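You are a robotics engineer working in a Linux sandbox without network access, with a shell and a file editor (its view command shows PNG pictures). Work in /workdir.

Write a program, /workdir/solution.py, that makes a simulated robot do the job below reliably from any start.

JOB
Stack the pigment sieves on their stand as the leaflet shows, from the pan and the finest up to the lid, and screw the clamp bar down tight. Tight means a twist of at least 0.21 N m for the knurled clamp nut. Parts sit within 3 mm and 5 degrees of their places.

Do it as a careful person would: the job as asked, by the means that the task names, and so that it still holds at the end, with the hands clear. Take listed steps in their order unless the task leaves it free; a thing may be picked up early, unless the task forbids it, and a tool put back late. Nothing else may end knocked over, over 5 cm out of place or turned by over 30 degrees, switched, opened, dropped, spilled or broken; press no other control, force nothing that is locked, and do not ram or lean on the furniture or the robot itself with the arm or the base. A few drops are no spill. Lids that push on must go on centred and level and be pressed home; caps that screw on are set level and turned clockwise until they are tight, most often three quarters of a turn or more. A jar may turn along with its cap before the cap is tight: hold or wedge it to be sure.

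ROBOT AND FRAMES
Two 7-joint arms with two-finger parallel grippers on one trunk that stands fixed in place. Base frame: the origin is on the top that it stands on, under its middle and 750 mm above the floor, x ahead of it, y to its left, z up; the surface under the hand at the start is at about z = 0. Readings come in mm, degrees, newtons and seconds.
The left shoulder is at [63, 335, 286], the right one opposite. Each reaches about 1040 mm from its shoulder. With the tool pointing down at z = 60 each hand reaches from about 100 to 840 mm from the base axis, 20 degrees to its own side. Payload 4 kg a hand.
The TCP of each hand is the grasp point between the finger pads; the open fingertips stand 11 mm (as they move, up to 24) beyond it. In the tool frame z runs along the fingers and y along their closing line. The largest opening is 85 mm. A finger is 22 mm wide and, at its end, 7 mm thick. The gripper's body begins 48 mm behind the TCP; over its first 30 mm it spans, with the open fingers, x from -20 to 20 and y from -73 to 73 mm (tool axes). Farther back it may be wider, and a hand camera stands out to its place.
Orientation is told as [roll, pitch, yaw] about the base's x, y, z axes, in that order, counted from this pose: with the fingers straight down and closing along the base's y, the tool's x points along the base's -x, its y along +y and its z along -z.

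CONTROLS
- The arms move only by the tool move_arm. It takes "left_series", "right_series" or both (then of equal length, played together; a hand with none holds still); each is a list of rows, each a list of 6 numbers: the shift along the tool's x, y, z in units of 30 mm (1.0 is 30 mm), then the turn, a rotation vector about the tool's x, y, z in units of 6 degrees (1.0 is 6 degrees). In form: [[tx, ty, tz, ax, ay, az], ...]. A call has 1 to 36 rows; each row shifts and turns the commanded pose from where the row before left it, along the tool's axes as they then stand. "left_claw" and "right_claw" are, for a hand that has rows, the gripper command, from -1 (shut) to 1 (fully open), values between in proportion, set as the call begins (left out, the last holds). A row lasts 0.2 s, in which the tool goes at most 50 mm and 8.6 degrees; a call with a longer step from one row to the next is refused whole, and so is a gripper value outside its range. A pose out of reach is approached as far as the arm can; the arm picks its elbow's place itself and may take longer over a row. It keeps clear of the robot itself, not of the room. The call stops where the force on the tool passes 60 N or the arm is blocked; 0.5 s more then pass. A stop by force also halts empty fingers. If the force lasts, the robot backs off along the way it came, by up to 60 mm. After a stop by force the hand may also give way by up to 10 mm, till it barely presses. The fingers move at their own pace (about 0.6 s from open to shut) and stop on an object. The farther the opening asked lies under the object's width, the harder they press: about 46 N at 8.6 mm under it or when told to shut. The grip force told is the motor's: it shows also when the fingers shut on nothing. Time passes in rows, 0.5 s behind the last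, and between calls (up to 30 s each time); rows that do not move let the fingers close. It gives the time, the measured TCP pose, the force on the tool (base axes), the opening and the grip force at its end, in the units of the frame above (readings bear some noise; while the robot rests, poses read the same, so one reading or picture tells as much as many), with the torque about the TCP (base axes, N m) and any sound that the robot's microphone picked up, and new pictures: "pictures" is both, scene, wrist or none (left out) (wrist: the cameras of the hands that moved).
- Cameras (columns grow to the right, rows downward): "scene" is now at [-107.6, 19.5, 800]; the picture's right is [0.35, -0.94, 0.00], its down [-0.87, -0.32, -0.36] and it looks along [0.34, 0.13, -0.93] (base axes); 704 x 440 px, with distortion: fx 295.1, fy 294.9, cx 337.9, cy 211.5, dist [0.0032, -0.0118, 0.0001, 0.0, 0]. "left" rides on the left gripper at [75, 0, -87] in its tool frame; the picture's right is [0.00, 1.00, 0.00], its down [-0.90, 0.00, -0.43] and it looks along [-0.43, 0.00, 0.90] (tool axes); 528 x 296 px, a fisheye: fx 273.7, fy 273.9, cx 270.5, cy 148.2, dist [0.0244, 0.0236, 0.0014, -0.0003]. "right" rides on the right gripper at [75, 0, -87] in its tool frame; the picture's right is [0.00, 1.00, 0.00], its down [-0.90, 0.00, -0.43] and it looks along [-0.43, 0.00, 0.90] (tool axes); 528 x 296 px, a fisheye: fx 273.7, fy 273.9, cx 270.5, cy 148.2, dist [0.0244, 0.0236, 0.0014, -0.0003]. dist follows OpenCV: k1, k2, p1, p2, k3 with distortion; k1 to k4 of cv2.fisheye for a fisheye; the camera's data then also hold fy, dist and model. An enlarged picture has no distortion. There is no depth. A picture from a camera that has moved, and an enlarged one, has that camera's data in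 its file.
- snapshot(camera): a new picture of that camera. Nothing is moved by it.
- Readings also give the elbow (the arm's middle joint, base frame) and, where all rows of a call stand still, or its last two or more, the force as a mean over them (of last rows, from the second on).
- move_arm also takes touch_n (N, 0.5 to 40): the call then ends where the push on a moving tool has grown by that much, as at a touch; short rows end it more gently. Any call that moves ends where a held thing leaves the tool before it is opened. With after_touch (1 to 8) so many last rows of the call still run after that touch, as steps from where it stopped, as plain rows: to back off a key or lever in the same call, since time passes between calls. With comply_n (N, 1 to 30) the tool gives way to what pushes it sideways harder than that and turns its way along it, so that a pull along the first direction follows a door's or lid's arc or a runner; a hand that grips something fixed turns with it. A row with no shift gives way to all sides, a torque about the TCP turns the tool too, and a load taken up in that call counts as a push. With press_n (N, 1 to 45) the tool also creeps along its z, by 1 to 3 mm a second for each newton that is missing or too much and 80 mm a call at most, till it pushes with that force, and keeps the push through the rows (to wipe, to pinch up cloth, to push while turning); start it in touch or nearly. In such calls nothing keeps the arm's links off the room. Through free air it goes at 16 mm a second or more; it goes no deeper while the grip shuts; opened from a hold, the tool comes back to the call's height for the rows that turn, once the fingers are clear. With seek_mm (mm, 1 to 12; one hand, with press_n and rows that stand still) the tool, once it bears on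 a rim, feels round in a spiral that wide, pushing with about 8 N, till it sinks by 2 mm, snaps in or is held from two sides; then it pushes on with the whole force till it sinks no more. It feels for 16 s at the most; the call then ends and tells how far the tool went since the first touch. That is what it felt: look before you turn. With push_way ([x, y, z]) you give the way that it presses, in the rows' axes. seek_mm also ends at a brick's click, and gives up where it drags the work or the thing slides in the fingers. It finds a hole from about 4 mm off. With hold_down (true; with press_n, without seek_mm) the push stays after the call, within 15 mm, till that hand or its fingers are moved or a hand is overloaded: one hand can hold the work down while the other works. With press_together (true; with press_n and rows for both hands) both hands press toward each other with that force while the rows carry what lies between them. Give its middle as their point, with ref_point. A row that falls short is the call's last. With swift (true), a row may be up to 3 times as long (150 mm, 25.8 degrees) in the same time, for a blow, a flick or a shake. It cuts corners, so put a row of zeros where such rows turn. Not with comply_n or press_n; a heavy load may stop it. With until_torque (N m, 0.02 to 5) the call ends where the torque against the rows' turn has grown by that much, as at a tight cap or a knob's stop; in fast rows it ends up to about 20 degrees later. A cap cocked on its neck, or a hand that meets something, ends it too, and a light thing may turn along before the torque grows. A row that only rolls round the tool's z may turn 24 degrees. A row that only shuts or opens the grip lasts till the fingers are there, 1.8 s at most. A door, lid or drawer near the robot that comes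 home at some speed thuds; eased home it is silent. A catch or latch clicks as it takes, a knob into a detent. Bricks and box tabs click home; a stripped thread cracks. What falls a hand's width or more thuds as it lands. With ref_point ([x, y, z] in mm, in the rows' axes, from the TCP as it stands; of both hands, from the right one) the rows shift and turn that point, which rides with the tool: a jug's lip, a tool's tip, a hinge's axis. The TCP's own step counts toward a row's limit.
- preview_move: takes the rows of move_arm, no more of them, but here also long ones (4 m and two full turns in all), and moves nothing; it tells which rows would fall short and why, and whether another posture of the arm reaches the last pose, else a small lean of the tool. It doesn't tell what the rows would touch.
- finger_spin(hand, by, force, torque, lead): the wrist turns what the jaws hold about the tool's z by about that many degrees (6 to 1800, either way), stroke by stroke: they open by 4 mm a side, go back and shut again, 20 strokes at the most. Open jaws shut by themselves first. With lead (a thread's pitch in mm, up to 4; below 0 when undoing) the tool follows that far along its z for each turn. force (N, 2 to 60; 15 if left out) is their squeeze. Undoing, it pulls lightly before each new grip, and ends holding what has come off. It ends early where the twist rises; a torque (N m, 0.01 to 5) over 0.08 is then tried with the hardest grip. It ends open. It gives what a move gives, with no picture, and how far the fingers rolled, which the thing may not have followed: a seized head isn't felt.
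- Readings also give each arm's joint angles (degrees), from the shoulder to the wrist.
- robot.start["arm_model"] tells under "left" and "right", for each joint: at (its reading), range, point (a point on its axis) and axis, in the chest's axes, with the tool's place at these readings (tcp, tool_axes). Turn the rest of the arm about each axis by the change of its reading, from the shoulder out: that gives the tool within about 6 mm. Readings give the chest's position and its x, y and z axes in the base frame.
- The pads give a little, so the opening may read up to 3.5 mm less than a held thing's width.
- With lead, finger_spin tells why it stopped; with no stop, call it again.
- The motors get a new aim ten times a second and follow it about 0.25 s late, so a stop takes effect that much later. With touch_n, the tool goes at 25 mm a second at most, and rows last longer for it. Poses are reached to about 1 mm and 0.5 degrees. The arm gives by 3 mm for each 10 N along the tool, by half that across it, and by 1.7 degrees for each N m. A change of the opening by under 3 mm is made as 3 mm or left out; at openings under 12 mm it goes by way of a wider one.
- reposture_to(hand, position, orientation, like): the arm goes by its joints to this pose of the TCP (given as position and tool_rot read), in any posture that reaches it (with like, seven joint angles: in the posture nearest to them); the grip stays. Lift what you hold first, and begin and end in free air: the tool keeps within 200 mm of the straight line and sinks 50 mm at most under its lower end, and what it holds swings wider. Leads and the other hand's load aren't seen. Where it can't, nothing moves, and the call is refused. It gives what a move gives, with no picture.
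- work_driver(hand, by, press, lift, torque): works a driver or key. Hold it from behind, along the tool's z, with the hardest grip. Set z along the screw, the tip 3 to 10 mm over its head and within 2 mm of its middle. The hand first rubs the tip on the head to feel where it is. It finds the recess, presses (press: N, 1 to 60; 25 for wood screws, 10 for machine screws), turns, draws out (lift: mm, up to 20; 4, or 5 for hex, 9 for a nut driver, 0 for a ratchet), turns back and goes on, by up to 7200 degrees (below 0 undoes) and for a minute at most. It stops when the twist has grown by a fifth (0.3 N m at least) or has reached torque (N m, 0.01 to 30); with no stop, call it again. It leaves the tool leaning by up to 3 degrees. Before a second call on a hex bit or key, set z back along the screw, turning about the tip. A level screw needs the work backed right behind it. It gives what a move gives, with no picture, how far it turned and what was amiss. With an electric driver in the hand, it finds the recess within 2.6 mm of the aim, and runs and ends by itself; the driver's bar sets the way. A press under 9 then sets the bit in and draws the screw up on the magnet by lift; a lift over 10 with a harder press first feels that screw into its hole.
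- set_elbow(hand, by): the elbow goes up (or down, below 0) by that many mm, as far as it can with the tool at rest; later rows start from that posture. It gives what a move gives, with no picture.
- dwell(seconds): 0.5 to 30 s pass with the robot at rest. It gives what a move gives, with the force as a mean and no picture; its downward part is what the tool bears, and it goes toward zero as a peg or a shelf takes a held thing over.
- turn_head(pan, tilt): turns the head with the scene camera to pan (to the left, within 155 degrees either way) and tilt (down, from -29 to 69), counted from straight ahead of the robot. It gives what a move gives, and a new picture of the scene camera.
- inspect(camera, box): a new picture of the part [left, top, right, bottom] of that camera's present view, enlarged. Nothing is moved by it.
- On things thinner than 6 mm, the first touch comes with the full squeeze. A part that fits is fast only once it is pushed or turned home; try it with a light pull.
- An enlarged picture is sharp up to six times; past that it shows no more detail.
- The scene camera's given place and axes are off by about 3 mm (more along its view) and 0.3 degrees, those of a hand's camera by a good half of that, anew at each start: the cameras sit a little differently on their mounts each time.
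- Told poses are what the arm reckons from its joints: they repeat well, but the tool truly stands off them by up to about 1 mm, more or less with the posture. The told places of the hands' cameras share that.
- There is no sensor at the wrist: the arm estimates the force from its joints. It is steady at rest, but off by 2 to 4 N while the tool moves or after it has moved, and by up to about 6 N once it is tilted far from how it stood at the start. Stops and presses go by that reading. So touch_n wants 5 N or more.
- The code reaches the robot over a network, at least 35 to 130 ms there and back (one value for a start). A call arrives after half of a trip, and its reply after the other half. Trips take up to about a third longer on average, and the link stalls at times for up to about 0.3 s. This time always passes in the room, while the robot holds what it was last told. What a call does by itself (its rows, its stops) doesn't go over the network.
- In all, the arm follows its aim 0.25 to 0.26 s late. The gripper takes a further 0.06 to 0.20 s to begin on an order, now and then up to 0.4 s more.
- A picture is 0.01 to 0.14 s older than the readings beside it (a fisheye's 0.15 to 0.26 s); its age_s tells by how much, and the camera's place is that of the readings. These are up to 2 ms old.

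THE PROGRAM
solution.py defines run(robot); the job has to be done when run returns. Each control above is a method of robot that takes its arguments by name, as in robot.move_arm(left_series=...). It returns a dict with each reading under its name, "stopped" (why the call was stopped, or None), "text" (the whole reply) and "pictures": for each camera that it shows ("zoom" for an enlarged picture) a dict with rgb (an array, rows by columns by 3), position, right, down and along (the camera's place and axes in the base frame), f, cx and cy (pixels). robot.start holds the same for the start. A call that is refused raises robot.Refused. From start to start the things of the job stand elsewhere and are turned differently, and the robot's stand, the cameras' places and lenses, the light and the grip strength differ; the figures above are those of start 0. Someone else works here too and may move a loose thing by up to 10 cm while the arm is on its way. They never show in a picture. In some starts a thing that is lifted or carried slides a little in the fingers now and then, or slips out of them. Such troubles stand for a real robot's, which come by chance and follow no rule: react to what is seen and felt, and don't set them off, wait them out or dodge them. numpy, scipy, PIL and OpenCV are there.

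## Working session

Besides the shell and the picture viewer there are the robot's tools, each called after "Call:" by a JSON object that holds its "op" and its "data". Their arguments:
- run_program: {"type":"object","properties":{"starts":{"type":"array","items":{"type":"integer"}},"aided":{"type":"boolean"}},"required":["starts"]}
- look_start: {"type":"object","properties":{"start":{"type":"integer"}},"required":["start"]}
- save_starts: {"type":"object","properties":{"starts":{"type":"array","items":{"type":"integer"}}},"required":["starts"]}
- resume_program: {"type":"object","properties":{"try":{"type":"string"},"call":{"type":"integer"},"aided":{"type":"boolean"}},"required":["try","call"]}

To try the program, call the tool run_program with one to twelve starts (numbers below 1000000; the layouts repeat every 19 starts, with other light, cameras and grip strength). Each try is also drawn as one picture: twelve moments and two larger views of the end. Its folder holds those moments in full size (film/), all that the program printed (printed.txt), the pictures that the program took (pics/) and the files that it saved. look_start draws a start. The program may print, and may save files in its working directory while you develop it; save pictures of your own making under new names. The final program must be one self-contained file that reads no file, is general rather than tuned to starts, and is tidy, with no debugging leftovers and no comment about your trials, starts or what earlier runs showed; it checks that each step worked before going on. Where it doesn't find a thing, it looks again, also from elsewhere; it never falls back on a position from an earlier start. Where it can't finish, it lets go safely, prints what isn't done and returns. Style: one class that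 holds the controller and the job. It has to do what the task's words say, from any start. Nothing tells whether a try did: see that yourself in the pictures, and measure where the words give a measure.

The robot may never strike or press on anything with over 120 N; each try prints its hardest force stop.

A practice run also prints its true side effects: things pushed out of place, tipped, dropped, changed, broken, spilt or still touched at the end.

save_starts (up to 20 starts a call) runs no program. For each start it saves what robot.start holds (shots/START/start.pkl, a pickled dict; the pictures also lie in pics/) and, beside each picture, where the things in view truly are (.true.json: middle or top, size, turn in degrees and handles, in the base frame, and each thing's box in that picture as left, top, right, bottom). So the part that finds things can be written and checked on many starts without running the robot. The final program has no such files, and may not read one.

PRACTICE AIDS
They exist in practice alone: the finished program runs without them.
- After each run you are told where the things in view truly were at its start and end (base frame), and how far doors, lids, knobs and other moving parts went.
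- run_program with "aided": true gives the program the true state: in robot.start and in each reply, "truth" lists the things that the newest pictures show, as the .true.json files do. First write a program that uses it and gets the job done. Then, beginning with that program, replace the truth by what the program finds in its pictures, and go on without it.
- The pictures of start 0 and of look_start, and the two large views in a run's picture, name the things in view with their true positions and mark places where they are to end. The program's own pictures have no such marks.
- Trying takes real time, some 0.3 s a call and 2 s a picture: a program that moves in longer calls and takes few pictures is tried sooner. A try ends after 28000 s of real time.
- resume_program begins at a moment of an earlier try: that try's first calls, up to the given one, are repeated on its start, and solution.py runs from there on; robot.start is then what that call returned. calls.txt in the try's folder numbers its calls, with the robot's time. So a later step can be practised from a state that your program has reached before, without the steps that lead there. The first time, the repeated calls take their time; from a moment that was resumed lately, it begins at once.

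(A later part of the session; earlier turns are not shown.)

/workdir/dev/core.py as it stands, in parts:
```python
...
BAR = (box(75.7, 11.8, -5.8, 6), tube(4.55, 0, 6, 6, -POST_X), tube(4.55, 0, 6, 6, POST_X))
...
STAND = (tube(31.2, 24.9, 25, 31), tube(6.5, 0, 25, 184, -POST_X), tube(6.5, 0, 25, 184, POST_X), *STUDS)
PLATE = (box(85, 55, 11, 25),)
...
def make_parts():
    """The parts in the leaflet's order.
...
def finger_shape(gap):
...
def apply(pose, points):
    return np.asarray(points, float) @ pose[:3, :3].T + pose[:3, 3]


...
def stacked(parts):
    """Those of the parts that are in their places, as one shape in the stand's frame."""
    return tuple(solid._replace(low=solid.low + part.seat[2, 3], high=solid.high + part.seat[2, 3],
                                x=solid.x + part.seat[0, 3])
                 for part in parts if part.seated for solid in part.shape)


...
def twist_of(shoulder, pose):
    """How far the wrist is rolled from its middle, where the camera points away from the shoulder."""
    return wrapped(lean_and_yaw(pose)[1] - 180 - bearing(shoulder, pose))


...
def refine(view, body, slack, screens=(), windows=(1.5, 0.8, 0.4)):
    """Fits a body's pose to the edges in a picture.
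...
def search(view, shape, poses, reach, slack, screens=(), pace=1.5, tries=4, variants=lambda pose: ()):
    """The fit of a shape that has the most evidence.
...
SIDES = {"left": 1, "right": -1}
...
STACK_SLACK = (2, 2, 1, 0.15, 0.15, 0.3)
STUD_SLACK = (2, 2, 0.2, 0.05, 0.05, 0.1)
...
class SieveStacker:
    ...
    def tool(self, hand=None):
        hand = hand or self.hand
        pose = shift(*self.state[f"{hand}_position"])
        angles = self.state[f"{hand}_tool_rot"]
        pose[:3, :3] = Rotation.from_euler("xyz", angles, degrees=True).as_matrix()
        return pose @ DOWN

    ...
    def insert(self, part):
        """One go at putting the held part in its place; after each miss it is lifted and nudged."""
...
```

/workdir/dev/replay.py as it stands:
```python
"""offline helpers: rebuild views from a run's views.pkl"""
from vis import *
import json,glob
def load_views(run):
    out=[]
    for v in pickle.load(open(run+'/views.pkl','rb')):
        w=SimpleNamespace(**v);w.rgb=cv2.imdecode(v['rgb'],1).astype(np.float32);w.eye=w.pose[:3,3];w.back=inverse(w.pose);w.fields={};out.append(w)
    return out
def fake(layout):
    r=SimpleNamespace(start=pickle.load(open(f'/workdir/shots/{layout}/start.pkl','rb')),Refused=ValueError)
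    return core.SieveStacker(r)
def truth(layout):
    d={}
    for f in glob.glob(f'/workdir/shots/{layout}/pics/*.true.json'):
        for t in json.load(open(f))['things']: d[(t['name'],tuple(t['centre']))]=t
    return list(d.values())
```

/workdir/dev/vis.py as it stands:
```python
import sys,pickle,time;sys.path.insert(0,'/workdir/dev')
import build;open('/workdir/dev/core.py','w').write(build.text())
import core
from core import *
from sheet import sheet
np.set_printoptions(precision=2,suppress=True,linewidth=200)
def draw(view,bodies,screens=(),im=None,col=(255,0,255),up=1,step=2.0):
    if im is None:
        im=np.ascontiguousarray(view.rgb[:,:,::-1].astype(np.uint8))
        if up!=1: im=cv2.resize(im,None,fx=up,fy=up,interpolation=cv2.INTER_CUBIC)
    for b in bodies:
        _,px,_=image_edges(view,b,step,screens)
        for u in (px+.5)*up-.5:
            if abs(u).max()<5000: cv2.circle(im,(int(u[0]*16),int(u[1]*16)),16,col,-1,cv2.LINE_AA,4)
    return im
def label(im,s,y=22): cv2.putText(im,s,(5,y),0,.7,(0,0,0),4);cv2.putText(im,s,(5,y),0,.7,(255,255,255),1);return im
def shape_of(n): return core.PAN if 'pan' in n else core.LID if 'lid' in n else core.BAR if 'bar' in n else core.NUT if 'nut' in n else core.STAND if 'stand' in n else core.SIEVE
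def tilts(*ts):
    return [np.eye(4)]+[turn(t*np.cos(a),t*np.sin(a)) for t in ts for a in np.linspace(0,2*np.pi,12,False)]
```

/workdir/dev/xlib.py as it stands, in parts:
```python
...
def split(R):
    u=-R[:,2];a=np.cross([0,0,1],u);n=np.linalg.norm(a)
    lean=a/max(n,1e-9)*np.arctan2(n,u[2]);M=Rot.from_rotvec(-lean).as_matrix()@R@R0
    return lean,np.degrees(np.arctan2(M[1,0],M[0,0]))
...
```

```bash
cd /workdir && python3 dev/brief.py runs/027* | cut -c1-700; awk '/place clamp bar/{f=1} f' runs/027_start224/trace.txt | cut -c1-230 | head -120
```

```text
027_start209 DEV reposture | pan: p f0 I f8 | blue: p f-0 DOWN f8 p f0 I f8 | green: p f0 I f8 | yellow: p f0 I f8 | orange: p f0 DOWN f8 p f-2 I f8 | red: p f0 I f9 | lid: p f0 DOWN f7 p f1 I f8 | bar: p f1 DOWN f7 p f1 I f8 | first: p f-0 DOWN f5 p f0  short DROP@446.5 HUNT p f0 I f8 s880 s780 s502T s1T t t t | second: p f0 DOWN f3 p f-1 I f8 s920 s720 s502T t t t || 961.6 real 1831 s cpu 79 s | The sieves are stacked and both clamp nuts are tight.
027_start210 | pan: p f1 I f8 | blue: p f0 DOWN f7 p f-0 I f8 | green: p f0 DOWN f7 p f-0 I f9 | yellow: p f0 I f8 | orange: p f-1 I f9 | red: p f0 I f8 | lid: p f-1 DOWN  short f16 p f0  short DROP@328.4 HUNT p f-0 I DOWN  short noway DROP@378.1 HUNT p f0 DOWN f4 p p f0 I f8 | bar: p f0 I f34 STAND I f33 f33 f33 f7 | first: p f-0 I f8 s880 s900 s398T t t t | second: p f-0 I f8 s940 s720 s501T t t t || 1007.3 real 1856 s cpu 128 s | The sieves are stacked and both clamp nuts are tight.
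027_start211 | pan: p f0 I f8 | blue: p f1 I f8 | green: p f1 I f8 | yellow: p f0 I f9 | orange: p f-2 DOWN f8 p f-1 I f8 | red: p f0 I f8 short | lid: p f0 DOWN f6 p f-0 I f8 | bar: p f-0  short DROP@368.1 HUNT p p p p p p p noway noway noway noway p HUNT p p noway noway noway noway noway noway noway p noway noway noway noway noway p p noway f0 DOWN f6 p f-0 I f7 | first: p f0 I f8 short s900 s890 s373T t t t | second: p f0 I f9 s910 s900 s322T s1T t t t || 1079.2 real 1940 s cpu 190 s | The sieves are stacked and both clamp nuts are tight.
027_start212 | pan: p f0 I f8 | blue: p f0 DOWN f8 p f1 I f8 | green: p f-0 I f9 | yellow: p f0 I f8 | orange: p f0 I f9 | red: p f-1 I f8 | lid: p f0 DOWN f4 p f-0 I f8 | bar: p p f-0 DOWN f7 p f-0 I f8 | first: p f-0 DOWN f6 p f-0 I f8 s920 s720 s502T s15T t t t | second: p p f0 I f9 s890 s900 s373T t t t || 934.8 real 1722 s cpu 77 s | The sieves are stacked and both clamp nuts are tight.
027_start214 DEV reposture DEV reposture | pan: p f0 I f8 | blue: p f-0 I f7 | green: p f0 I f8 | yellow: p f0 I f8 short | orange: p f-1 I f8 | red: p f0 DOWN f7 p f-1 I f8 | lid: p f-0 I f7 short | bar: p f0 I f10 | first: p f0 I f8 s900 s900 s373T t t t | second: HUNT p f0 I f8 s910 s900 s328T t t t || 822.0 real 1567 s cpu 62 s | The sieves are stacked and both clamp nuts are tight.
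027_start219 | pan: p f0 I f8 | blue: p f-0 I f8 | green: p f-0 DOWN f9 p f-1 I f8 | yellow: p f-1 I f8 | orange: p f-0 I f8 short | red: p f-1 I f9 | lid: p f1 I f8 | bar: p f-0 DOWN f2 p f1 I f9 | first: p f0 I f8 s930 s900 s322T t t t | second: p f-1 I f9 s890 s900 s382T t t t || 847.8 real 1619 s cpu 67 s | The sieves are stacked and both clamp nuts are tight.
027_start223 | pan: p f-1 I f8 | blue: p f-0 DOWN f5 p f0 I f8 | green: p p f-0 DOWN f8 p f0 I f8 | yellow: p f0 I f8 | orange: p f0 I f9 | red: p f0 I f8 | lid: p f-0 DOWN f6 p f-0 I f8 | bar: p f-0 I f8 | first: p DEV reposture f0 DOWN f6 p f-0 I f8 s870 s910 s381T t t t | second: p f0 I f8 s920 s720 s540T t t t || 889.7 real 1628 s cpu 73 s | The sieves are stacked and both clamp nuts are tight.
027_start224 | pan: p f-0 I f8 | blue: p f1 I f8 | green: p f1 I f8 | yellow: p f-0 I f8 | orange: p f-0 I f8 | red: p f0 I f8 | lid: p f1 I f8 | bar: p f0 I f8 | first: p f-0 I f8 s890 s900 s372T t t t | second: p f-0 I f8 s900 s900 short short s0? short short short s0? short short short s0? short short short s0? short short short s0? short short short s0? short short short s0? short short short s0? short short short s0? short short short s0? short short short s0? short short short s0? short short short s0? short short short s0? short short short s0? short HUNT noway short DEV reposture p f-0  short DROP@930.8 HUNT || 1008.9 real 1625 s cpu 71 s | Stopped: the second clamp nut was not found
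027_start225 DEV reposture | pan: p f-0 I f8 | blue: p p p p f0 I f8 | green: p f0 DOWN f8 p f0 I f8 | yellow: p f-1 I f9 | orange: p f0 DOWN f6 p f-0 I f9 | red: p f-0 I f9 | lid: p f0 I f8 | bar: p f-0 DOWN f3 p f-0 I f8 | first: p f0 I f9 s950 s720 s509T t t t | second: p DEV reposture f0 I f9 s940 s900 s322T t t t || 866.4 real 1642 s cpu 71 s | The sieves are stacked and both clamp nuts are tight.
027_start226 | pan: p f-0 I f8 | blue: p f0 I f8 | green: p f-1 I f8 | yellow: p f0 I f8 | orange: p f0 I f8 | red: p f-1 I f9 | lid: p f-0 DROP@280.6 HUNT p f-1 I f10 | bar: p f-0 I f8 | first: p f-0 I f8 short s890 s900 s373T t t t | second: p f0 I f8 s900 s900 s361T t t t || 835.4 real 1614 s cpu 73 s | The sieves are stacked and both clamp nuts are tight.
 295.4  > place clamp bar
 295.4  > pick clamp bar
 301.0   travel r [654.9 -26.9 138.8] lean 5 tw -81 gap 40.3 J [32, 65, 21, 29, -18, 93, -75] (0.1s)
 301.0   fit#43 sight 0.92 [650.5 -30.7  16.7] tilt 0.8
 303.2   fit#44 sight 0.91 [651.  -31.   17.1] tilt 1.2
 307.3   feel left [0.2 0.  0.3] r [650.5 -31.1  39.5] lean 1 tw -82 gap 40.3 J [34, 63, 20, 54, -20, 65, -71] (0.0s)
 310.1    fit#45 check_hold 0.80 [651.2 -30.6  75.4] tilt 1.6
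 310.1   check_hold held [-0.2 -0.2 24.2] pitch -1.3 meas True (0.2s)
 310.1  > insert clamp bar
 318.2   travel r [520.5 -49.1 254. ] lean 1 tw 58 gap 24.1 J [28, 33, -6, 71, 2, 75, 57] (0.4s)
 318.2    fit#46 check_hold 0.75 [520.5 -48.8 230.5] tilt 1.2
 318.2   check_hold held [-0.2 -0.1 23.5] pitch -0.2 meas True (0.1s)
 318.2    fit#46 measure_seat 0.72 [520.8 -48.8   0.1] tilt 0.1
 318.2   measure_seat [1.  0.4] (0.2s)
 326.0    send stopped: stopped in row 18 (right hand): the force on the tool changed by as much as was asked; the commanded pose now lies on the row's line, as far along as the tool got F [-1.3, -1.3, 1.1] (0.0s)
 326.0   feel left [0.2 0.6 7.7] r [520.5 -48.8 213.2] lean 0 tw 58 gap 24.1 J [28, 36, -5, 74, 3, 70, 56] (0.0s)
 328.2    fit#47 check_seat 0.76 [520.6 -49.  188.6] tilt 0.6
 328.2     fit#47 measure_seat 0.58 [520.  -49.9   0.1] tilt 0.2
 328.2    measure_seat [ 0.7 -0.7] (0.2s)
 328.2   check_seat True [ 0.2 -0.6 -1.4] tilt 0.6 (0.4s)
 328.2  > place first clamp nut
 328.2  > pick first clamp nut
 332.1    travel r [ 509.9 -431.1  389.6] lean 0 tw 12 gap 34.0 J [-1, 20, 18, 67, -6, 94, 18] (0.0s)
 334.9   travel l [369.2 217.4 140.2] lean 0 tw 6 gap 44.0 J [15, 18, -6, 122, 2, 41, -7] (0.0s)
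 334.9   fit#48 sight 0.66 [369.  221.8  17.3] tilt 1.3
 337.0   fit#49 sight 0.69 [369.  221.5  18. ] tilt 0.5
 341.1   feel left [-0.7  0.1 -0.2] l [369.9 221.5  40.1] lean 1 tw 8 gap 44.0 J [16, 32, -4, 128, 4, 21, -10] (0.0s)
 344.7    fit#50 check_hold 0.67 [369.1 222.   78. ] tilt 0.5
 344.7   check_hold held [-0.  -0.4 22.3] pitch 0.3 meas True (0.2s)
 344.7  > insert first clamp nut
 351.9   travel l [ 519.5 -109.4  253.4] lean 0 tw 2 gap 28.1 J [40, 51, -14, 38, 10, 92, -5] (0.7s)
 351.9    fit#51 check_hold 0.65 [ 519.3 -108.5  230.7] tilt 0.2
 351.9   check_hold held [-0.6 -0.6 22.7] pitch 0.5 meas True (0.1s)
 351.9    fit#51 measure_seat 0.49 [520.8 -49.3  -0.1] tilt 0.0
 351.9   measure_seat [ 0.4 -0.1] (0.1s)
 358.0    send stopped: stopped in row 9 (left hand): the force on the tool changed by as much as was asked; the commanded pose now lies on the row's line, as far along as the tool got F [2.3, 2.5, 0.9] (0.0s)
 358.0   feel left [0.1 0.1 8.1] l [ 520.4 -110.2  232.8] lean 1 tw 2 gap 28.1 J [39, 52, -13, 41, 10, 89, -6] (0.0s)
 360.3    fit#52 check_seat 0.71 [ 520.1 -109.1  209.9] tilt 0.4
 360.3     fit#52 measure_seat 0.66 [520.2 -48.9  -0.1] tilt 0.0
 360.3    measure_seat [0.1 0.2] (0.1s)
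 360.3   check_seat True [ 0.1 -0.4 -0.1] tilt 0.4 (0.5s)
 360.3  > screw_down first clamp nut
 363.0   finger_spin None ['fingers rolled: 890.0', 'strokes: 6']
 427.7   fit#53 screw_down 0.65 [ 520.1 -109.6  207.1] tilt 0.1
 427.7  > screw_down first clamp nut
 430.1   finger_spin None ['fingers rolled: 900.0', 'strokes: 6']
 505.1   fit#54 screw_down 0.64 [ 520.4 -109.2  203.6] tilt 0.1
 505.1  > screw_down first clamp nut
 507.5   finger_spin the twist at the wrist rose to the torque asked for ['fingers rolled: 372.0', 'strokes: 5', 'stopped: the twist at the wrist rose to the torque asked for']
 557.9   send stopped: stopped in row 3 (left hand): the torque grew by the amount asked; the commanded pose is now the measured one F [0.6, 2.4, 0.6] (0.0s)
 558.9   send stopped: stopped in row 3 (left hand): the torque grew by the amount asked; the commanded pose is now the measured one F [0.4, 2.7, 0.4] (0.0s)
 559.9   send stopped: stopped in row 3 (left hand): the torque grew by the amount asked; the commanded pose is now the measured one F [1.8, 2.5, 0.4] (0.0s)
 562.1   fit#55 screw_down 0.65 [ 520.  -109.3  202.4] tilt 0.0
 562.1  > place second clamp nut
 562.1  > pick second clamp nut
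 567.5   travel l [398.  288.5 140.1] lean 0 tw -7 gap 44.4 J [11, 18, 5, 120, -3, 41, 11] (0.4s)
 567.5   fit#56 sight 0.67 [396.7 293.8  17.9] tilt 1.2
 569.8   fit#57 sight 0.68 [397.3 293.5  18.1] tilt 0.8
 574.0   feel left [-0.5  0.4 -0.5] l [397.9 293.7  39.8] lean 0 tw -8 gap 44.4 J [8, 32, 3, 126, -5, 22, 14] (0.0s)
 576.5    fit#58 check_hold 0.68 [395.9 294.1  78.3] tilt 0.2
 576.5   check_hold held [-1.1 -0.7 21.7] pitch -0.2 meas True (0.2s)
 576.5  > insert second clamp nut
 581.3   travel l [520.4   9.5 251.6] lean 0 tw 1 gap 27.4 J [34, 37, -2, 64, 2, 79, -2] (0.5s)
 581.3    fit#59 check_hold 0.68 [519.3  10.7 229.6] tilt 0.4
 581.3   check_hold held [-1.6 -0.3 22. ] pitch -0.4 meas True (0.2s)
 581.3    fit#59 measure_seat 0.58 [520.3 -49.9  -0. ] tilt 0.0
 581.3   measure_seat [ 0.2 -0.3] (0.1s)
 587.3    send stopped: stopped in row 10 (left hand): the force on the tool changed by as much as was asked; the commanded pose now lies on the row's line, as far along as the tool got F [0.8, 2.3, 1.2] (0.0s)
 587.3   feel left [0.5 0.2 8. ] l [521.1   9.9 232. ] lean 1 tw 1 gap 27.4 J [34, 37, -2, 67, 2, 75, -2] (0.0s)
 589.5    fit#60 check_seat 0.69 [520.4  10.3 210.5] tilt 0.7
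 589.5     fit#60 measure_seat 0.64 [520.8 -50.2  -0. ] tilt 0.0
 589.5    measure_seat [ 0.4 -0.5] (0.1s)
 589.5   check_seat True [-0.5 -0.2  0.5] tilt 0.7 (0.5s)
 589.5  > screw_down second clamp nut
 592.1   finger_spin None ['fingers rolled: 900.0', 'strokes: 6']
 657.0   fit#61 screw_down 0.66 [520.8  10.3 206.7] tilt 0.1
 657.0  > screw_down second clamp nut
 659.4   finger_spin None ['fingers rolled: 900.0', 'strokes: 6']
 733.1   fit#62 screw_down 0.65 [521.   10.5 203.7] tilt 0.1
 733.1  > screw_down second clamp nut
 733.1     move_arm None ['left hand out of reach, approached as far as the arm can: row 6 (row 6: joint 6, 7 at its end (1 is at the shoulder); short by 1.0 mm and 7.0 degrees)']
 735.6     move_arm None ['left hand out of reach, approached as far as the arm can: row 1 (row 1: joint 6, 7 at its end (1 is at the shoulder); short by 1.0 mm and 7.0 degrees)']
 736.3   move short of [520.2  10.8 241. ] l [518.6  10.6 255.6] lean 1 tw 143 gap 38.1 J [9, 73, -114, 64, 84, 117, 175] (0.0s)
 736.3     move_arm None ['left hand out of reach, approached as far as the arm can: row 1 (row 1: joint 6, 7 at its end (1 is at the shoulder); short by 1.0 mm and 7.0 degrees)']
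 737.1     move_arm None ['left hand out of reach, approached as far as the arm can: row 1 (row 1: joint 6, 7 at its end (1 is at the shoulder); short by 1.0 mm and 7.0 degrees)']
 737.9   move short of [520.2  10.8 226. ] l [516.5  10.5 254.5] lean 1 tw 142 gap 38.1 J [9, 73, -114, 64, 84, 117, 176] (0.0s)
 737.9   finger_spin the jaws are shut, and hold nothing ['fingers rolled: 0.0', 'strokes: 0', 'stopped: the jaws are shut, and hold nothing']
 746.0     move_arm None ['left hand out of reach, approached as far as the arm can: row 2 (row 2: joint 6, 7 at its end (1 is at the shoulder); short by 16.0 mm and 0.0 degrees)']
 746.9   move short of [500.8  12.3 280.6] l [498.9  12.6 264.6] lean 3 tw 138 gap 38.1 J [8, 73, -116, 70, 84, 118, 176] (0.0s)
 746.9   fit#63 screw_down 0.52 [520.7  10.9 204. ] tilt 0.1
 746.9  > screw_down second clamp nut
 746.9     move_arm None ['left hand out of reach, approached as far as the arm can: row 1 (row 1: joint 6, 7 at its end (1 is at the shoulder); short by 12.0 mm and 1.0 degrees)']
 747.9   move short of [520.2  10.8 241.2] l [500.3  12.6 261.2] lean 3 tw 138 gap 38.1 J [8, 74, -116, 70, 84, 118, 175] (0.0s)
 747.9     move_arm None ['left hand out of reach, approached as far as the arm can: row 2 (row 2: joint 6, 7 at its end (1 is at the shoulder); short by 9.0 mm and 1.0 degrees)']
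 748.9   move short of [520.2  10.8 226.2] l [502.8  12.4 254. ] lean 3 tw 138 gap 38.1 J [8, 74, -116, 70, 85, 117, 175] (0.0s)
 748.9   finger_spin the jaws are shut, and hold nothing ['fingers rolled: 0.0', 'strokes: 0', 'stopped: the jaws are shut, and hold nothing']
 757.0     move_arm None ['left hand out of reach, approached as far as the arm can: row 2 (row 2: joint 6, 7 at its end (1 is at the shoulder); short by 16.0 mm and 0.0 degrees)']
 758.0   move short of [486.2  13.8 279.7] l [484.3  14.1 264.2] lean 5 tw 135 gap 38.1 J [7, 74, -118, 75, 84, 118, 175] (0.0s)
 758.0   fit#64 screw_down 0.63 [520.5  11.  205.1] tilt 0.1
 758.0  > screw_down second clamp nut
 758.0     move_arm None ['left hand out of reach, approached as far as the arm can: row 1 (row 1: joint 6, 7 at its end (1 is at the shoulder); short by 12.0 mm and 1.0 degrees)']
 759.0   move short of [520.2  10.8 242.3] l [485.4  14.1 262. ] lean 5 tw 135 gap 38.1 J [7, 74, -118, 75, 84, 118, 175] (0.0s)
 759.0     move_arm None ['left hand out of reach, approached as far as the arm can: row 1 (row 1: joint 6, 7 at its end (1 is at the shoulder); short by 7.0 mm and 1.0 degrees)']
 759.7   move short of [520.2  10.8 227.3] l [486.6  13.1 259. ] lean 4 tw 135 gap 38.1 J [7, 74, -118, 75, 84, 118, 175] (0.0s)
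 759.7   finger_spin the jaws are shut, and hold nothing ['fingers rolled: 0.0', 'strokes: 0', 'stopped: the jaws are shut, and hold nothing']
 768.1     move_arm None ['left hand out of reach, approached as far as the arm can: row 2 (row 2: joint 6, 7 at its end (1 is at the shoulder); short by 16.0 mm and 0.0 degrees)']
 769.1   move short of [470.   14.7 285.3] l [468.4  15.  269.2] lean 6 tw 132 gap 38.1 J [7, 73, -119, 80, 83, 118, 176] (0.0s)
 769.1   fit#65 screw_down 0.69 [520.7  10.5 204.2] tilt 0.0
 769.1  > screw_down second clamp nut
 769.1     move_arm None ['left hand out of reach, approached as far as the arm can: row 1 (row 1: joint 6, 7 at its end (1 is at the shoulder); short by 18.0 mm and 2.0 degrees)']
 770.1   move short of [520.2  10.8 241.4] l [469.4  14.7 267.2] lean 6 tw 132 gap 38.1 J [6, 74, -119, 80, 83, 117, 175] (0.0s)
 770.1     move_arm None ['left hand out of reach, approached as far as the arm can: row 1 (row 1: joint 6, 7 at its end (1 is at the shoulder); short by 7.0 mm and 1.0 degrees)']
 771.0   move short of [520.2  10.8 226.4] l [470.7  14.8 264.8] lean 6 tw 132 gap 38.1 J [6, 74, -118, 80, 83, 117, 176] (0.0s)
 771.0   finger_spin the jaws are shut, and hold nothing ['fingers rolled: 0.0', 'strokes: 0', 'stopped: the jaws are shut, and hold nothing']
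 779.0     move_arm None ['left hand out of reach, approached as far as the arm can: row 2 (row 2: joint 6, 7 at its end (1 is at the shoulder); short by 16.0 mm and 0.0 degrees)']
 780.0   move short of [453.1  15.6 291.1] l [451.7  16.1 274.3] lean 8 tw 129 gap 38.1 J [7, 73, -120, 84, 82, 118, 176] (0.0s)
 780.0   fit#66 screw_down 0.72 [520.6  10.8 204.4] tilt 0.2
 780.0  > screw_down second clamp nut
 780.0     move_arm None ['left hand out of reach, approached as far as the arm can: row 1 (row 1: joint 6, 7 at its end (1 is at the shoulder); short by 17.0 mm and 2.0 degrees)']
 781.0   move short of [520.2  10.8 241.6] l [452.7  16.  273.1] lean 8 tw 130 gap 38.1 J [6, 73, -120, 84, 82, 118, 175] (0.0s)
```

```bash
cd /workdir/dev && cat > /tmp/tw.py <<'X'
import sys;sys.path.insert(0,'/workdir/dev')
from replay import *
import re
sh={h:np.array([61,335*s,286.]) for h,s in SIDES.items()}
for run in sorted(glob.glob('/workdir/runs/027*')):
    ns=[int(m) for m in re.findall(r'fit#(\d+) screw_down',open(run+'/trace.txt').read())][:8]
    vs={v['n']:v for v in pickle.load(open(run+'/views.pkl','rb'))}
    print(run[-8:],[(vs[n]['cam'][0],round(twist_of(sh[vs[n]['cam']],vs[n-1]['tool'])),round(twist_of(sh[vs[n]['cam']],vs[n]['tool']))) for n in ns if n in vs and n-1 in vs and vs[n-1]['tool'] is not None])
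X
OMP_NUM_THREADS=1 python3 /tmp/tw.py; python3 - <<'X'
import pickle
s=pickle.load(open('/workdir/shots/0/start.pkl','rb'))
for h in ('left','right'): print([j['range'] for j in s['arm_model'][h]['joints']] if 'joints' in s['arm_model'][h] else s['arm_model'][h])
X
```

```text
start209 [('r', 0, -160), ('r', -160, 140), ('r', 140, -147), ('r', -147, -154), ('r', -1, 159), ('r', 159, 159), ('r', 159, -133)]
start210 [('r', -2, -161), ('r', -161, -161), ('r', -161, 30), ('r', 2, 142), ('r', 142, 142), ('r', 142, -139)]
start211 [('l', -1, 178), ('l', 178, -172), ('l', -172, -15), ('l', 1, 171), ('l', 171, 171), ('l', 171, -141), ('l', -141, -159)]
start212 [('r', 0, 159), ('r', 159, 160), ('r', 160, -144), ('r', -144, -165), ('r', -2, -172), ('r', -172, -172), ('r', -172, -30)]
start214 [('l', 2, -177), ('l', -177, -177), ('l', -177, -22), ('l', 1, 170), ('l', 170, 170), ('l', 170, -140)]
start219 [('r', 1, 151), ('r', 151, 151), ('r', 151, -140), ('l', -2, -173), ('l', -173, -172), ('l', -172, -17)]
start223 [('r', -1, -150), ('r', -150, -161), ('r', -161, -139), ('r', 0, 160), ('r', 160, 160), ('r', 160, -31)]
start224 [('l', 2, -168), ('l', -168, -168), ('l', -168, -6), ('l', 1, -179), ('l', -179, 180), ('l', 180, 138), ('l', 138, 135), ('l', 135, 132)]
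start225 [('r', -2, 129), ('r', 129, 129), ('r', 129, -156), ('l', 0, 140), ('l', 140, 140), ('l', 140, -139)]
start226 [('l', -2, -173), ('l', -173, -172), ('l', -172, -28), ('l', 1, -178), ('l', -178, -179), ('l', -179, -17)]
{'at': [32.28, 26.83, -8.89, 59.51, 4.0, 93.88, 140.09], 'range': [[-175.0, 175.0], [-126.0, 126.0], [-175.0, 175.0], [2.0, 145.0], [-175.0, 175.0], [-117.0, 117.0], [-175.0, 175.0]], 'point': [[60.0, 330.0, -128.3], [62.9, 334.5, 0.0], [146.5, 289.2, 187.8], [222.7, 233.7, 376.0], [378.0, 95.3, 390.7], [458.9, 27.3, 397.9], [458.9, 27.0, 230.5]], 'axis': [[0.0, 0.0, -1.0], [0.5341, 0.8454, 0.0], [0.3816, -0.2411, 0.8924], [0.6443, 0.7616, -0.0697], [0.7648, -0.6406, 0.0685], [0.6422, 0.7666, -0.0001], [0.0006, -0.0007, -1.0]], 'slides': [False, False, False, False, False, False, False], 'tcp': [459.0, 26.9, 88.4], 'tool_axes': [[-1.0, 0.0007, -0.0006], [0.0007, 1.0, -0.0007], [0.0006, -0.0007, -1.0]]}
{'at': [111.5, -37.83, 75.82, 99.33, 36.53, 91.07, 141.5], 'range': [[-175.0, 175.0], [-126.0, 126.0], [-175.0, 175.0], [2.0, 145.0], [-175.0, 175.0], [-117.0, 117.0], [-175.0, 175.0]], 'point': [[60.0, -330.0, -128.3], [65.0, -328.0, 0.0], [118.2, -445.8, 166.2], [162.3, -561.8, 336.1], [322.4, -428.5, 344.2], [405.3, -362.5, 346.3], [405.4, -362.3, 178.8]], 'axis': [[0.0, 0.0, 1.0], [-0.9304, -0.3666, 0.0], [-0.2248, 0.5707, -0.7898], [-0.5087, 0.6226, 0.5947], [-0.7836, -0.6209, -0.0202], [-0.621, 0.7838, -0.0006], [-0.0017, -0.0006, 1.0]], 'slides': [False, False, False, False, False, False, False], 'tcp': [405.7, -362.2, 36.8], 'tool_axes': [[-1.0, 0.002, -0.0017], [0.002, 1.0, 0.0006], [0.0017, 0.0006, -1.0]]}
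```

```bash
cd /workdir && grep -n "" runs/027_start224/trace.txt | awk -F: '$1>0' | awk '/hunt second/{f=1} f' | cut -c1-220 | head -30; echo; awk '/place lid/{f=1} /place first/{f=0} f' runs/027_start210/trace.txt | grep -v "send stopped: stopped in row [0-9]* (.*force on the tool changed" | cut -c1-200 | head -130
```

```text
390: 897.8  > hunt second clamp nut
391: 897.8     preview_move None ['left hand would fall short: row 1, 2, 3, 4, 5, 6 (row 1: joint 6, 7 at its end (1 is at the shoulder); short by 76.0 mm and 8.0 degrees; another postu']
392: 897.8    travel FAILED to [510. 430. 390.] l [279.9  39.7 267.1] lean 27 tw 112 gap 38.1 J [18, 63, -123, 121, 72, 117, 176] (0.0s)
393: 897.8      move_arm None ['left hand out of reach, approached as far as the arm can: row 1 (row 1: joint 6, 7 at its end (1 is at the shoulder); short by 33.0 mm and 0.0 degrees)']
394: 898.9    move short of [279.9  39.7 340. ] l [279.   39.9 271.5] lean 27 tw 112 gap 38.1 J [18, 62, -123, 121, 71, 117, 176] (0.0s)
395: 909.0    DEV reposture
396: 909.0    from [-47.6, 37.8, -77.9, 64.0, 37.9, 103.5, -17.0]
397: 909.0    to [-12.1, 20.8, 0.5, 65.7, 0.0, 93.7, 12.7] [511.8, 428.7, 388.9]
398: 914.3   identify second [506, 11, 205, 2] (2.0s)
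399: 914.3  > pick second clamp nut
400: 919.9   travel l [509.8  11.4 328.8] lean 2 tw 32 gap 44.0 J [31, 36, -8, 53, 3, 93, -34] (0.0s)
401: 919.9   fit#78 sight 0.67 [520.5  10.7 203.6] tilt 1.5
402: 922.5   fit#79 sight 0.69 [521.   11.  204.4] tilt 0.8
403: 926.6   feel left [-0.6 -0.4 -0.4] l [521.3  10.7 226.2] lean 1 tw 21 gap 44.0 J [30, 38, -9, 68, 6, 74, -24] (0.0s)
404: 929.6    send stopped: stopped in row 5 (left hand): the held thing left the tool; the commanded pose is now the measured one F [0.2, 1.0, 0.3] (0.0s)
405: 929.6   move short of [521.8   9.9 287.1] l [521.8  11.  288.3] lean 1 tw 20 gap 0.0 J [30, 36, -10, 60, 5, 83, -23] (0.0s)
406: 930.8   check_hold DROPPED (0.0s)
407: 930.8  > hunt second clamp nut
408: 933.9    travel l [509.9 429.7 390.4] lean 0 tw -12 gap 44.0 J [-12, 20, 1, 66, 0, 94, 13] (0.0s)
409: 935.0   identify second None (3.2s)
410: 940.4   travel l [382.2 335.5 250.4] lean 0 tw 0 gap 85.1 J [-4, 6, -4, 111, 1, 63, 0] (0.0s)
411: 940.4   identify second None (0.1s)
412: 942.7    travel l [510.1 431.2 389.1] lean 0 tw -12 gap 85.1 J [-12, 21, 2, 66, -1, 94, 14] (0.0s)
413: 944.6   travel r [ 381.8 -424.3  249.5] lean 0 tw -14 gap 85.1 J [3, 7, 22, 110, -3, 63, -9] (0.0s)
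414: 944.6   identify second None (0.0s)
415: 947.5   travel r [ 383.2 -172.8  249.1] lean 0 tw 3 gap 85.1 J [25, 11, -1, 106, 0, 64, 4] (0.0s)
416: 947.5   identify second None (0.0s)
417: 950.2    travel r [ 509.6 -431.4  389.9] lean 0 tw 12 gap 85.1 J [-3, 20, 16, 66, -6, 94, 18] (0.0s)
418: 953.2   travel l [383.1  86.  249.2] lean 0 tw 8 gap 85.1 J [24, 18, -17, 98, 6, 66, -13] (0.0s)
419: 953.2   identify second None (0.5s)

 293.5  > place lid
 293.5  > pick lid
 299.8   travel l [314.3 310.3 146.5] lean 1 tw 4 gap 40.5 J [28, 9, 28, 133, -7, 40, 6] (0.3s)
 299.8   fit#46 sight 0.78 [308.5 308.9  22.4] tilt 1.5
 302.1   fit#47 sight 0.86 [308.1 308.7  21.6] tilt 0.1
 306.5   feel left [-0.4  0.5 -0.6] l [311.2 309.   48.2] lean 12 tw 2 gap 40.5 J [19, 32, 20, 131, -18, 33, 19] (0.0s)
 309.0    fit#48 check_hold 0.71 [308.3 308.4  81.5] tilt 0.6
 309.0   check_hold held [ 2.7  0.7 27.1] pitch 11.5 meas True (0.2s)
 309.0  > set_down
 310.8   travel l [368.9 252.2 107.2] lean 12 tw -4 gap 24.0 J [29, 27, 19, 116, -9, 49, 15] (0.0s)
 310.8    fit#49 check_hold 0.71 [366.5 252.4  80.3] tilt 0.6
 310.8   check_hold held [ 3.1  0.7 26.8] pitch 12.0 meas True (0.2s)
 312.7    send stopped: stopped in row 4 (left hand): the held thing left the tool; the commanded pose is now the measured one F [-2.2, 2.4, 1.4] (0.0s)
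 312.7   move short of [368.9 252.2  57.9] l [369.1 252.3  58.1] lean 12 tw -4 gap 0.0 J [28, 34, 18, 119, -12, 41, 18] (0.0s)
 313.9   feel left [ 2.6  0.  15.5] l [369.6 252.1  57.8] lean 12 tw -4 gap 0.0 J [28, 34, 18, 119, -12, 41, 18] (0.0s)
 316.7  > pick lid
 318.1   travel l [367.1 252.9 147.7] lean 0 tw -5 gap 40.0 J [30, 15, 20, 124, -8, 42, 15] (0.0s)
 318.1   fit#50 sight 0.80 [362.9 244.3  21.7] tilt 0.6
 320.1   fit#51 sight 0.82 [362.3 244.4  21.9] tilt 0.3
 324.4   feel left [ 0.9 -0.1  0.2] l [361.5 244.6  47.7] lean 0 tw -3 gap 40.0 J [25, 29, 12, 131, -16, 21, 21] (0.0s)
 326.8    send stopped: stopped in row 5 (left hand): the held thing left the tool; the commanded pose is now the measured one F [-1.4, 1.4, -1.3] (0.0s)
 326.8   move short of [361.4 244.6 107.7] l [361.5 244.6 107.2] lean 0 tw -3 gap 0.0 J [29, 20, 17, 128, -11, 34, 16] (0.0s)
 328.4   check_hold DROPPED (0.0s)
 328.4  > hunt lid
 331.0    travel l [510.1 430.1 389.7] lean 0 tw -12 gap 40.0 J [5, 22, 29, 66, -10, 95, 22] (0.0s)
 332.1   identify lid [363, 242, 22, 0] (22.8s)
 332.1  > pick lid
 357.8   travel l [362.2 243.8 146.7] lean 0 tw 2 gap 40.0 J [30, 15, 18, 124, -7, 42, 7] (0.0s)
 357.8   fit#52 sight 0.80 [361.1 238.   22.2] tilt 0.2
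 360.6   fit#53 sight 0.83 [361.1 237.9  21.7] tilt 0.3
 364.8   feel left [ 0.3 -0.7 -0.3] l [360.8 237.3  47.2] lean 0 tw 3 gap 40.0 J [24, 30, 10, 131, -15, 20, 14] (0.0s)
 367.5    fit#54 check_hold 0.71 [360.  237.7  81.4] tilt 0.2
 367.5   check_hold held [-1.4  0.4 26. ] pitch -0.1 meas True (0.2s)
 367.5  > insert lid
 373.9   travel l [331.  -49.7 217. ] lean 0 tw 1 gap 23.5 J [55, 26, 1, 90, -1, 64, 1] (0.4s)
 373.9    fit#55 check_hold 0.71 [329.5 -49.5 185.3] tilt 0.6
 373.9   check_hold held [-1.   0.8 31.7] pitch -0.4 meas True (0.2s)
 373.9  > set_down
 377.0     send stopped: stopped in row 4 (left hand): the held thing left the tool; the commanded pose is now the measured one F [-1.6, 0.8, 0.6] (0.0s)
 377.0    move short of [326.8 133.3 280. ] l [328.9  69.6 279.5] lean 1 tw -1 gap 0.0 J [47, 10, 4, 100, -1, 69, 2] (0.0s)
 377.0   travel FAILED to [326.8 133.3 112.5] l [328.9  69.6 279.5] lean 1 tw -1 gap 0.0 J [47, 10, 4, 100, -1, 69, 2] (0.2s)
 378.1   check_hold DROPPED (0.0s)
 378.1  > hunt lid
 381.0    travel l [510.  430.8 390.1] lean 0 tw -12 gap 40.0 J [6, 22, 31, 67, -11, 94, 22] (0.0s)
 382.1   identify lid [376, 189, 27, 140] (22.2s)
 382.1  > pick lid
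 407.3   travel l [360.3 206.6 143.6] lean 15 tw -31 gap 70.0 J [21, 10, 7, 135, -23, 25, 53] (0.0s)
 407.3   fit#56 sight 0.62 [375.1 184.7  26. ] tilt 140.3
 410.3   fit#57 sight 0.69 [374.8 184.9  26.1] tilt 140.9
 415.3   feel left [-0.6 -0.6  0.4] l [375.6 183.3  47.8] lean 16 tw -26 gap 70.0 J [5, 31, -17, 138, -38, -3, 65] (0.0s)
 418.3    fit#58 check_hold 0.75 [374.2 184.4  85.8] tilt 140.6
 418.3   check_hold held [-8.1  0.8 21.2] pitch 124.2 meas True (0.2s)
 418.3  > set_down
 422.5   travel l [387.1 166.6 104.9] lean 50 tw 5 gap 53.5 J [36, 60, 25, 71, -16, 103, 11] (0.0s)
 422.5    fit#59 check_hold 0.71 [366.5 173.   97.7] tilt 76.5
 422.5   check_hold held [-8.2  1.  21.2] pitch 126.9 meas True (0.3s)
 426.5   feel left [4.7 0.1 3.7] l [387.  166.6  45.5] lean 50 tw 4 gap 53.5 J [35, 66, 23, 71, -17, 98, 11] (0.0s)
 429.0  > pick lid
 432.5   travel l [365.7 172.9 146.5] lean 0 tw -7 gap 40.5 J [46, 18, 24, 120, -11, 44, 20] (0.0s)
 432.5   fit#60 sight 0.62 [398.1 167.5  10.7] tilt 3.5
 432.5  > pick lid
 434.8   travel l [397.2 158.7 147.6] lean 4 tw 9 gap 40.5 J [51, 23, 28, 114, -10, 47, 4] (0.0s)
 434.8   fit#61 sight 0.77 [399.2 164.7  21.4] tilt 1.1
 437.9   fit#62 sight 0.84 [399.4 164.6  21.1] tilt 0.2
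 442.5   feel left [-0.4  0.6  0.5] l [400.5 164.8  48. ] lean 0 tw 5 gap 40.5 J [40, 34, 20, 120, -23, 29, 18] (0.0s)
 445.2    fit#63 check_hold 0.72 [399.4 164.8  81.1] tilt 0.3
 445.2   check_hold held [-1.   0.7 26.7] pitch -0.4 meas True (0.3s)
 445.2  > insert lid
 451.5   travel l [331.1 -48.9 217.6] lean 0 tw 1 gap 24.0 J [65, 26, 16, 91, -8, 64, 7] (0.4s)
 451.5    fit#64 check_hold 0.68 [330.1 -48.8 190.8] tilt 0.3
 451.5   check_hold held [-0.8  0.8 26.8] pitch -0.5 meas True (0.2s)
 451.5    fit#64 measure_seat 0.62 [329.4 -50.1  -0.8] tilt 0.2
 451.5   measure_seat [ 0.1 -0.4] (0.2s)
 457.6   feel left [-0.1  0.3  7.7] l [331.2 -49.9 197.8] lean 1 tw 1 gap 24.0 J [65, 27, 15, 93, -8, 61, 7] (0.0s)
 459.7    fit#65 check_seat 0.77 [330.  -50.1 171.1] tilt 0.1
 459.7     fit#65 measure_seat 0.61 [329.4 -49.9  -1.9] tilt 0.2
 459.7    measure_seat [ 0.1 -0.5] (0.2s)
 459.7   check_seat True [-0.5 -0.2 -0.2] tilt 0.1 (0.6s)
 459.7  > place clamp bar
 459.7  > pick clamp bar
 463.6   travel l [ 203.6 -128.9  138.6] lean 1 tw 11 gap 40.5 J [80, 34, 11, 94, -6, 54, -5] (0.1s)
 463.6   fit#66 sight 0.92 [ 206.  -129.4   16.6] tilt 1.0
 465.6   fit#67 sight 0.92 [ 205.6 -129.1   17.3] tilt 0.3
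 469.7   feel left [0.  0.3 0.2] l [ 205.9 -128.8   39.6] lean 0 tw 10 gap 40.5 J [77, 43, 7, 99, -8, 39, -2] (0.0s)
 472.4    fit#68 check_hold 0.82 [ 205.4 -130.1   76.8] tilt 0.3
 472.4   check_hold held [ 0.4  0.2 23.2] pitch -0.2 meas True (0.2s)
 472.4  > insert clamp bar
 477.3   travel l [331.1 -48.9 252.8] lean 0 tw -35 gap 24.0 J [59, 24, 8, 87, -3, 70, 39] (0.3s)
 477.3    fit#69 check_hold 0.73 [330.4 -48.9 229.7] tilt 0.2
 477.3   check_hold held [-0.1  0.8 23.1] pitch -0.1 meas True (0.1s)
 477.3    fit#69 measure_seat 0.57 [330.1 -50.9  -0.6] tilt 0.0
 477.3   measure_seat [ 0.3 -1.3] (0.2s)
 482.5   feel left [-0.2 -0.2 33.6] l [330.8 -51.3 238.7] lean 0 tw -35 gap 24.0 J [59, 25, 7, 87, -3, 68, 39] (0.0s)
 482.5    fit#70 check_hold 0.77 [330.  -51.3 215.5] tilt 0.2
 482.5   check_hold held [ 0.1  0.7 23.2] pitch 0.1 meas True (0.2s)
 484.8   > find_stand_again clamp bar
 488.3     travel l [509.2 430.9 388.7] lean 0 tw -12 gap 24.0 J [11, 22, 40, 68, -14, 94, 25] (0.0s)
 489.3    fit#71 find_stand_again 0.61 [330.2 -45.4  -0.9] tilt 0.1
 495.7     travel l [330.2 -50.  296.1] lean 0 tw -80 gap 24.0 J [54, 22, 0, 80, 0, 77, 81] (0.0s)
 495.7      fit#72 check_hold 0.78 [329.2 -50.3 273.7] tilt 0.7
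 495.7     check_hold held [ 0.9  0.5 22.4] pitch 0.6 meas True (0.1s)
 495.7     fit#73 gauge_stand 0.69 [329.5 -49.8  -1.6] tilt 0.2
 495.7     fit#73 gauge_stand 0.65 [329.8 -49.6   0.4] tilt 0.0
 501.6     travel l [329.7 -49.4 294. ] lean 0 tw 80 gap 24.0 J [76, 24, 33, 82, -13, 78, -68] (0.0s)
 501.6      fit#74 check_hold 0.73 [329.4 -50.1 269.3] tilt 0.5
 501.6     check_hold held [-0.6  0.4 24.7] pitch 0.5 meas True (0.2s)
 501.6     fit#75 gauge_stand 0.49 [330.1 -50.7  -0.1] tilt 0.1
 501.6     fit#75 gauge_stand 0.42 [330.6 -50.3   0.8] tilt 0.1
 505.4     travel l [329.4 -49.9 295.9] lean 0 tw 0 gap 24.0 J [65, 22, 15, 81, -6, 78, 6] (0.0s)
 505.4      fit#76 check_hold 0.83 [329.3 -50.4 270.8] tilt 0.4
 505.4     check_hold held [ 0.4  0.5 25.1] pitch 0.4 meas True (0.1s)
 505.4     fit#77 gauge_stand 0.75 [329.5 -50.1  -1.6] tilt 0.1
 505.4     fit#77 gauge_stand 0.74 [329.3 -50.    0.4] tilt 0.1
 505.4    gauge_stand left [-1.6 -0.3 -1.2] [330.1 -49.9] (1.8s)
 505.4  > insert clamp bar
 507.9   travel l [330.9 -49.8 254. ] lean 0 tw -35 gap 24.0 J [60, 24, 9, 86, -4, 71, 39] (0.0s)
 507.9    fit#78 check_hold 0.74 [330.7 -49.7 227.9] tilt 0.5
 507.9   check_hold held [ 0.1  0.1 26.1] pitch -0.1 meas True (0.1s)
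 507.9    fit#78 measure_seat 0.54 [330.7 -51.3  -0.6] tilt 0.0
 507.9   measure_seat [ 0.6 -1.5] (0.2s)
 512.8   feel left [-1.   0.1 33.2] l [331.1 -52.3 241.3] lean 0 tw -35 gap 24.0 J [60, 25, 8, 87, -4, 69, 39] (0.0s)
 512.8    fit#79 check_hold 0.73 [331.1 -52.6 215.8] tilt 0.2
 512.8   check_hold held [ 0.4 -0.1 25.5] pitch 0.2 meas True (0.2s)
 515.2    fit#80 check_hold 0.73 [330.3 -50.9 230.6] tilt 0.2
 515.2   check_hold held [ 0.1  0.1 25.9] pitch 0.2 meas True (0.1s)
 515.2    fit#80 measure_seat 0.55 [330.8 -51.3  -0.9] tilt 0.0
 515.2   measure_seat [ 0.6 -1.5] (0.2s)
 518.4   feel left [ 0.1  0.4 33.4] l [332.8 -51.4 241.3] lean 0 tw -35 gap 24.0 J [59, 25, 8, 87, -4, 69, 39] (0.0s)
 518.4    fit#81 check_hold 0.76 [332.5 -52.  215.9] tilt 0.5
 518.4   check_hold held [ 0.6  0.2 25.4] pitch 0.6 meas True (0.1s)
```

```bash
cd /workdir/dev && cat > /tmp/bar.py <<'X'
import sys;sys.path.insert(0,'/workdir/dev')
from replay import *
import re
parts=make_parts()
for p in parts[:7]: p.seated=True
R=[]
for run in sorted(glob.glob('/workdir/runs/02[27]*')+glob.glob('/workdir/runs/018*5[36]')):
    t=open(run+'/trace.txt').read()
    if 'place clamp bar' not in t: continue
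    t=t[t.index('place clamp bar'):];t=t[:t.index('place first')] if 'place first' in t else t
    ms=re.findall(r'fit#(\d+) measure_seat',t);cs=re.findall(r'fit#(\d+) check_seat (\S+) \[([^\]]*)\]',t)
    if not cs or not ms: continue
    ref=np.array(cs[0][2].split(),float)
    if abs(ref[2]-190)>2.5: continue
    vs={v.n:v for v in load_views(run)};v=vs[int(ms[0])]
    scr=[(finger_shape(v.gap),v.tool),(BAR,v.tool@v.held)]
    a=refine(v,(STAND+stacked(parts),v.stand),STACK_SLACK,scr)
    b=refine(v,(STAND+PLATE,v.stand),STUD_SLACK,scr+[(stacked(parts),v.stand)])
    c=refine(v,(STAND+PLATE+stacked(parts),v.stand),STUD_SLACK,scr)
    toolxy=lambda d:(v.tool[:2,:2].T@d)
    e=[toolxy(x[:2]-ref[:2]) for x in (v.stand[:3,3],apply(a.pose,(0,0,190)),apply(b.pose,(0,0,190)),apply(c.pose,(0,0,190)))]
    R.append(e);print(run[-12:],*[np.round(x,1) for x in e],'%.2f %.2f %.2f'%(a.score,b.score,c.score),'miss' if re.search(r'feel left \[\S*\s+\S+\s+\S*\s*3\d\.',t) else '')
R=np.array(R)
rms=lambda x:np.sqrt((x**2).sum(-1).mean())
for n,x in (('cal',R[:,0]),('col',R[:,1]),('stand',R[:,2]),('all',R[:,3]),('cal+col',(R[:,0]+R[:,1])/2),('cal+stand',(R[:,0]+R[:,2])/2),('cal+all',(R[:,0]+R[:,3])/2)): print(n,x.mean(0),rms(x),np.linalg.norm(x,axis=1).max())
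X
OMP_NUM_THREADS=1 python3 /tmp/bar.py
```

```text
/018_start53 [-1.3  0.7] [0.5 0.4] [-0.5  0.6] [-0.3  0.6] 0.65 0.75 0.70 
022_start120 [-1.1  0.6] [-0.8 -0.5] [-1.8  0.6] [-1.7 -0.2] 0.75 0.68 0.60 miss
022_start122 [-0.5 -1. ] [ 0.3 -0.2] [-0.7  1.3] [-0.8  0.8] 0.63 0.79 0.69 
022_start127 [-0.4  1.3] [0.7 1.3] [-0.4  1.5] [-0.2  1.4] 0.56 0.73 0.66 
022_start132 [0.2 0.4] [ 0.3 -0.4] [0.7 0.7] [0.5 0.2] 0.52 0.80 0.71 
022_start135 [-0.9 -0.4] [-0.3 -0.4] [-2.   0.2] [-0.5 -0.2] 0.72 0.75 0.71 
022_start136 [ 1.4 -0.6] [1.5 0.8] [0.9 0.6] [1.1 0.7] 0.62 0.74 0.70 
/022_start19 [-1.3  0.6] [-0.1 -0.2] [-0.5  0.6] [-0.6  0.2] 0.67 0.77 0.71 
/022_start47 [-0.9 -0.1] [ 0.1 -0.3] [-0.4  0.2] [-0.4 -0. ] 0.64 0.80 0.74 
/022_start55 [ 0.4 -0.4] [0.  0.3] [ 0.2 -0.1] [0.1 0.2] 0.74 0.78 0.76 
027_start209 [ 0.5 -0.4] [ 0.4 -0.1] [-0.4  0.5] [-0.4  0.4] 0.51 0.69 0.63 
027_start210 [-1.5 -0. ] [-0.2 -0.3] [-1.1  0.6] [-1.2  0.5] 0.57 0.77 0.69 miss
027_start211 [-0.3  0.4] [0.6 0.2] [0.1 0.5] [0.2 0.3] 0.69 0.76 0.72 
027_start212 [ 0.8 -1. ] [-0.7  0.1] [1.1 0.4] [1.1 0.7] 0.46 0.77 0.71 
027_start214 [-0.6  0.4] [ 0.3 -0.3] [-0.1 -0.6] [-0.1 -0.4] 0.70 0.73 0.72 
027_start219 [-2.3  0. ] [-1.6  0.5] [-1.9  0.1] [-1.6  0.4] 0.75 0.67 0.71 
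027_start223 [-0.4 -0.2] [0.9 0.1] [ 0.1 -0.3] [ 0.1 -0.3] 0.65 0.78 0.73 
027_start224 [-0.2 -0.6] [0.2 0.3] [ 0.  -0.7] [-0.3 -0.2] 0.70 0.72 0.64 
027_start225 [-0.4  0.8] [1.1 0.3] [-0.1  1.5] [-0.1  1. ] 0.60 0.80 0.70 
027_start226 [-0.7 -0.3] [-0.1 -0.2] [-0.4  0.1] [-0.4 -0. ] 0.63 0.77 0.73 
cal [-0.47  0.01] 1.1411369281783998 2.2799309280479
col [0.16 0.06] 0.8302903446579156 1.68223881933321
stand [-0.37  0.41] 1.1455622846588824 2.0276320926565585
all [-0.27  0.31] 0.9350130692097611 1.6591337068437646
cal+col [-0.15  0.03] 0.8045515381504558 1.9599456243955964
cal+stand [-0.42  0.21] 1.0400537248675534 2.070104579346761
cal+all [-0.37  0.16] 0.9405276469242051 1.9478554751405615
```

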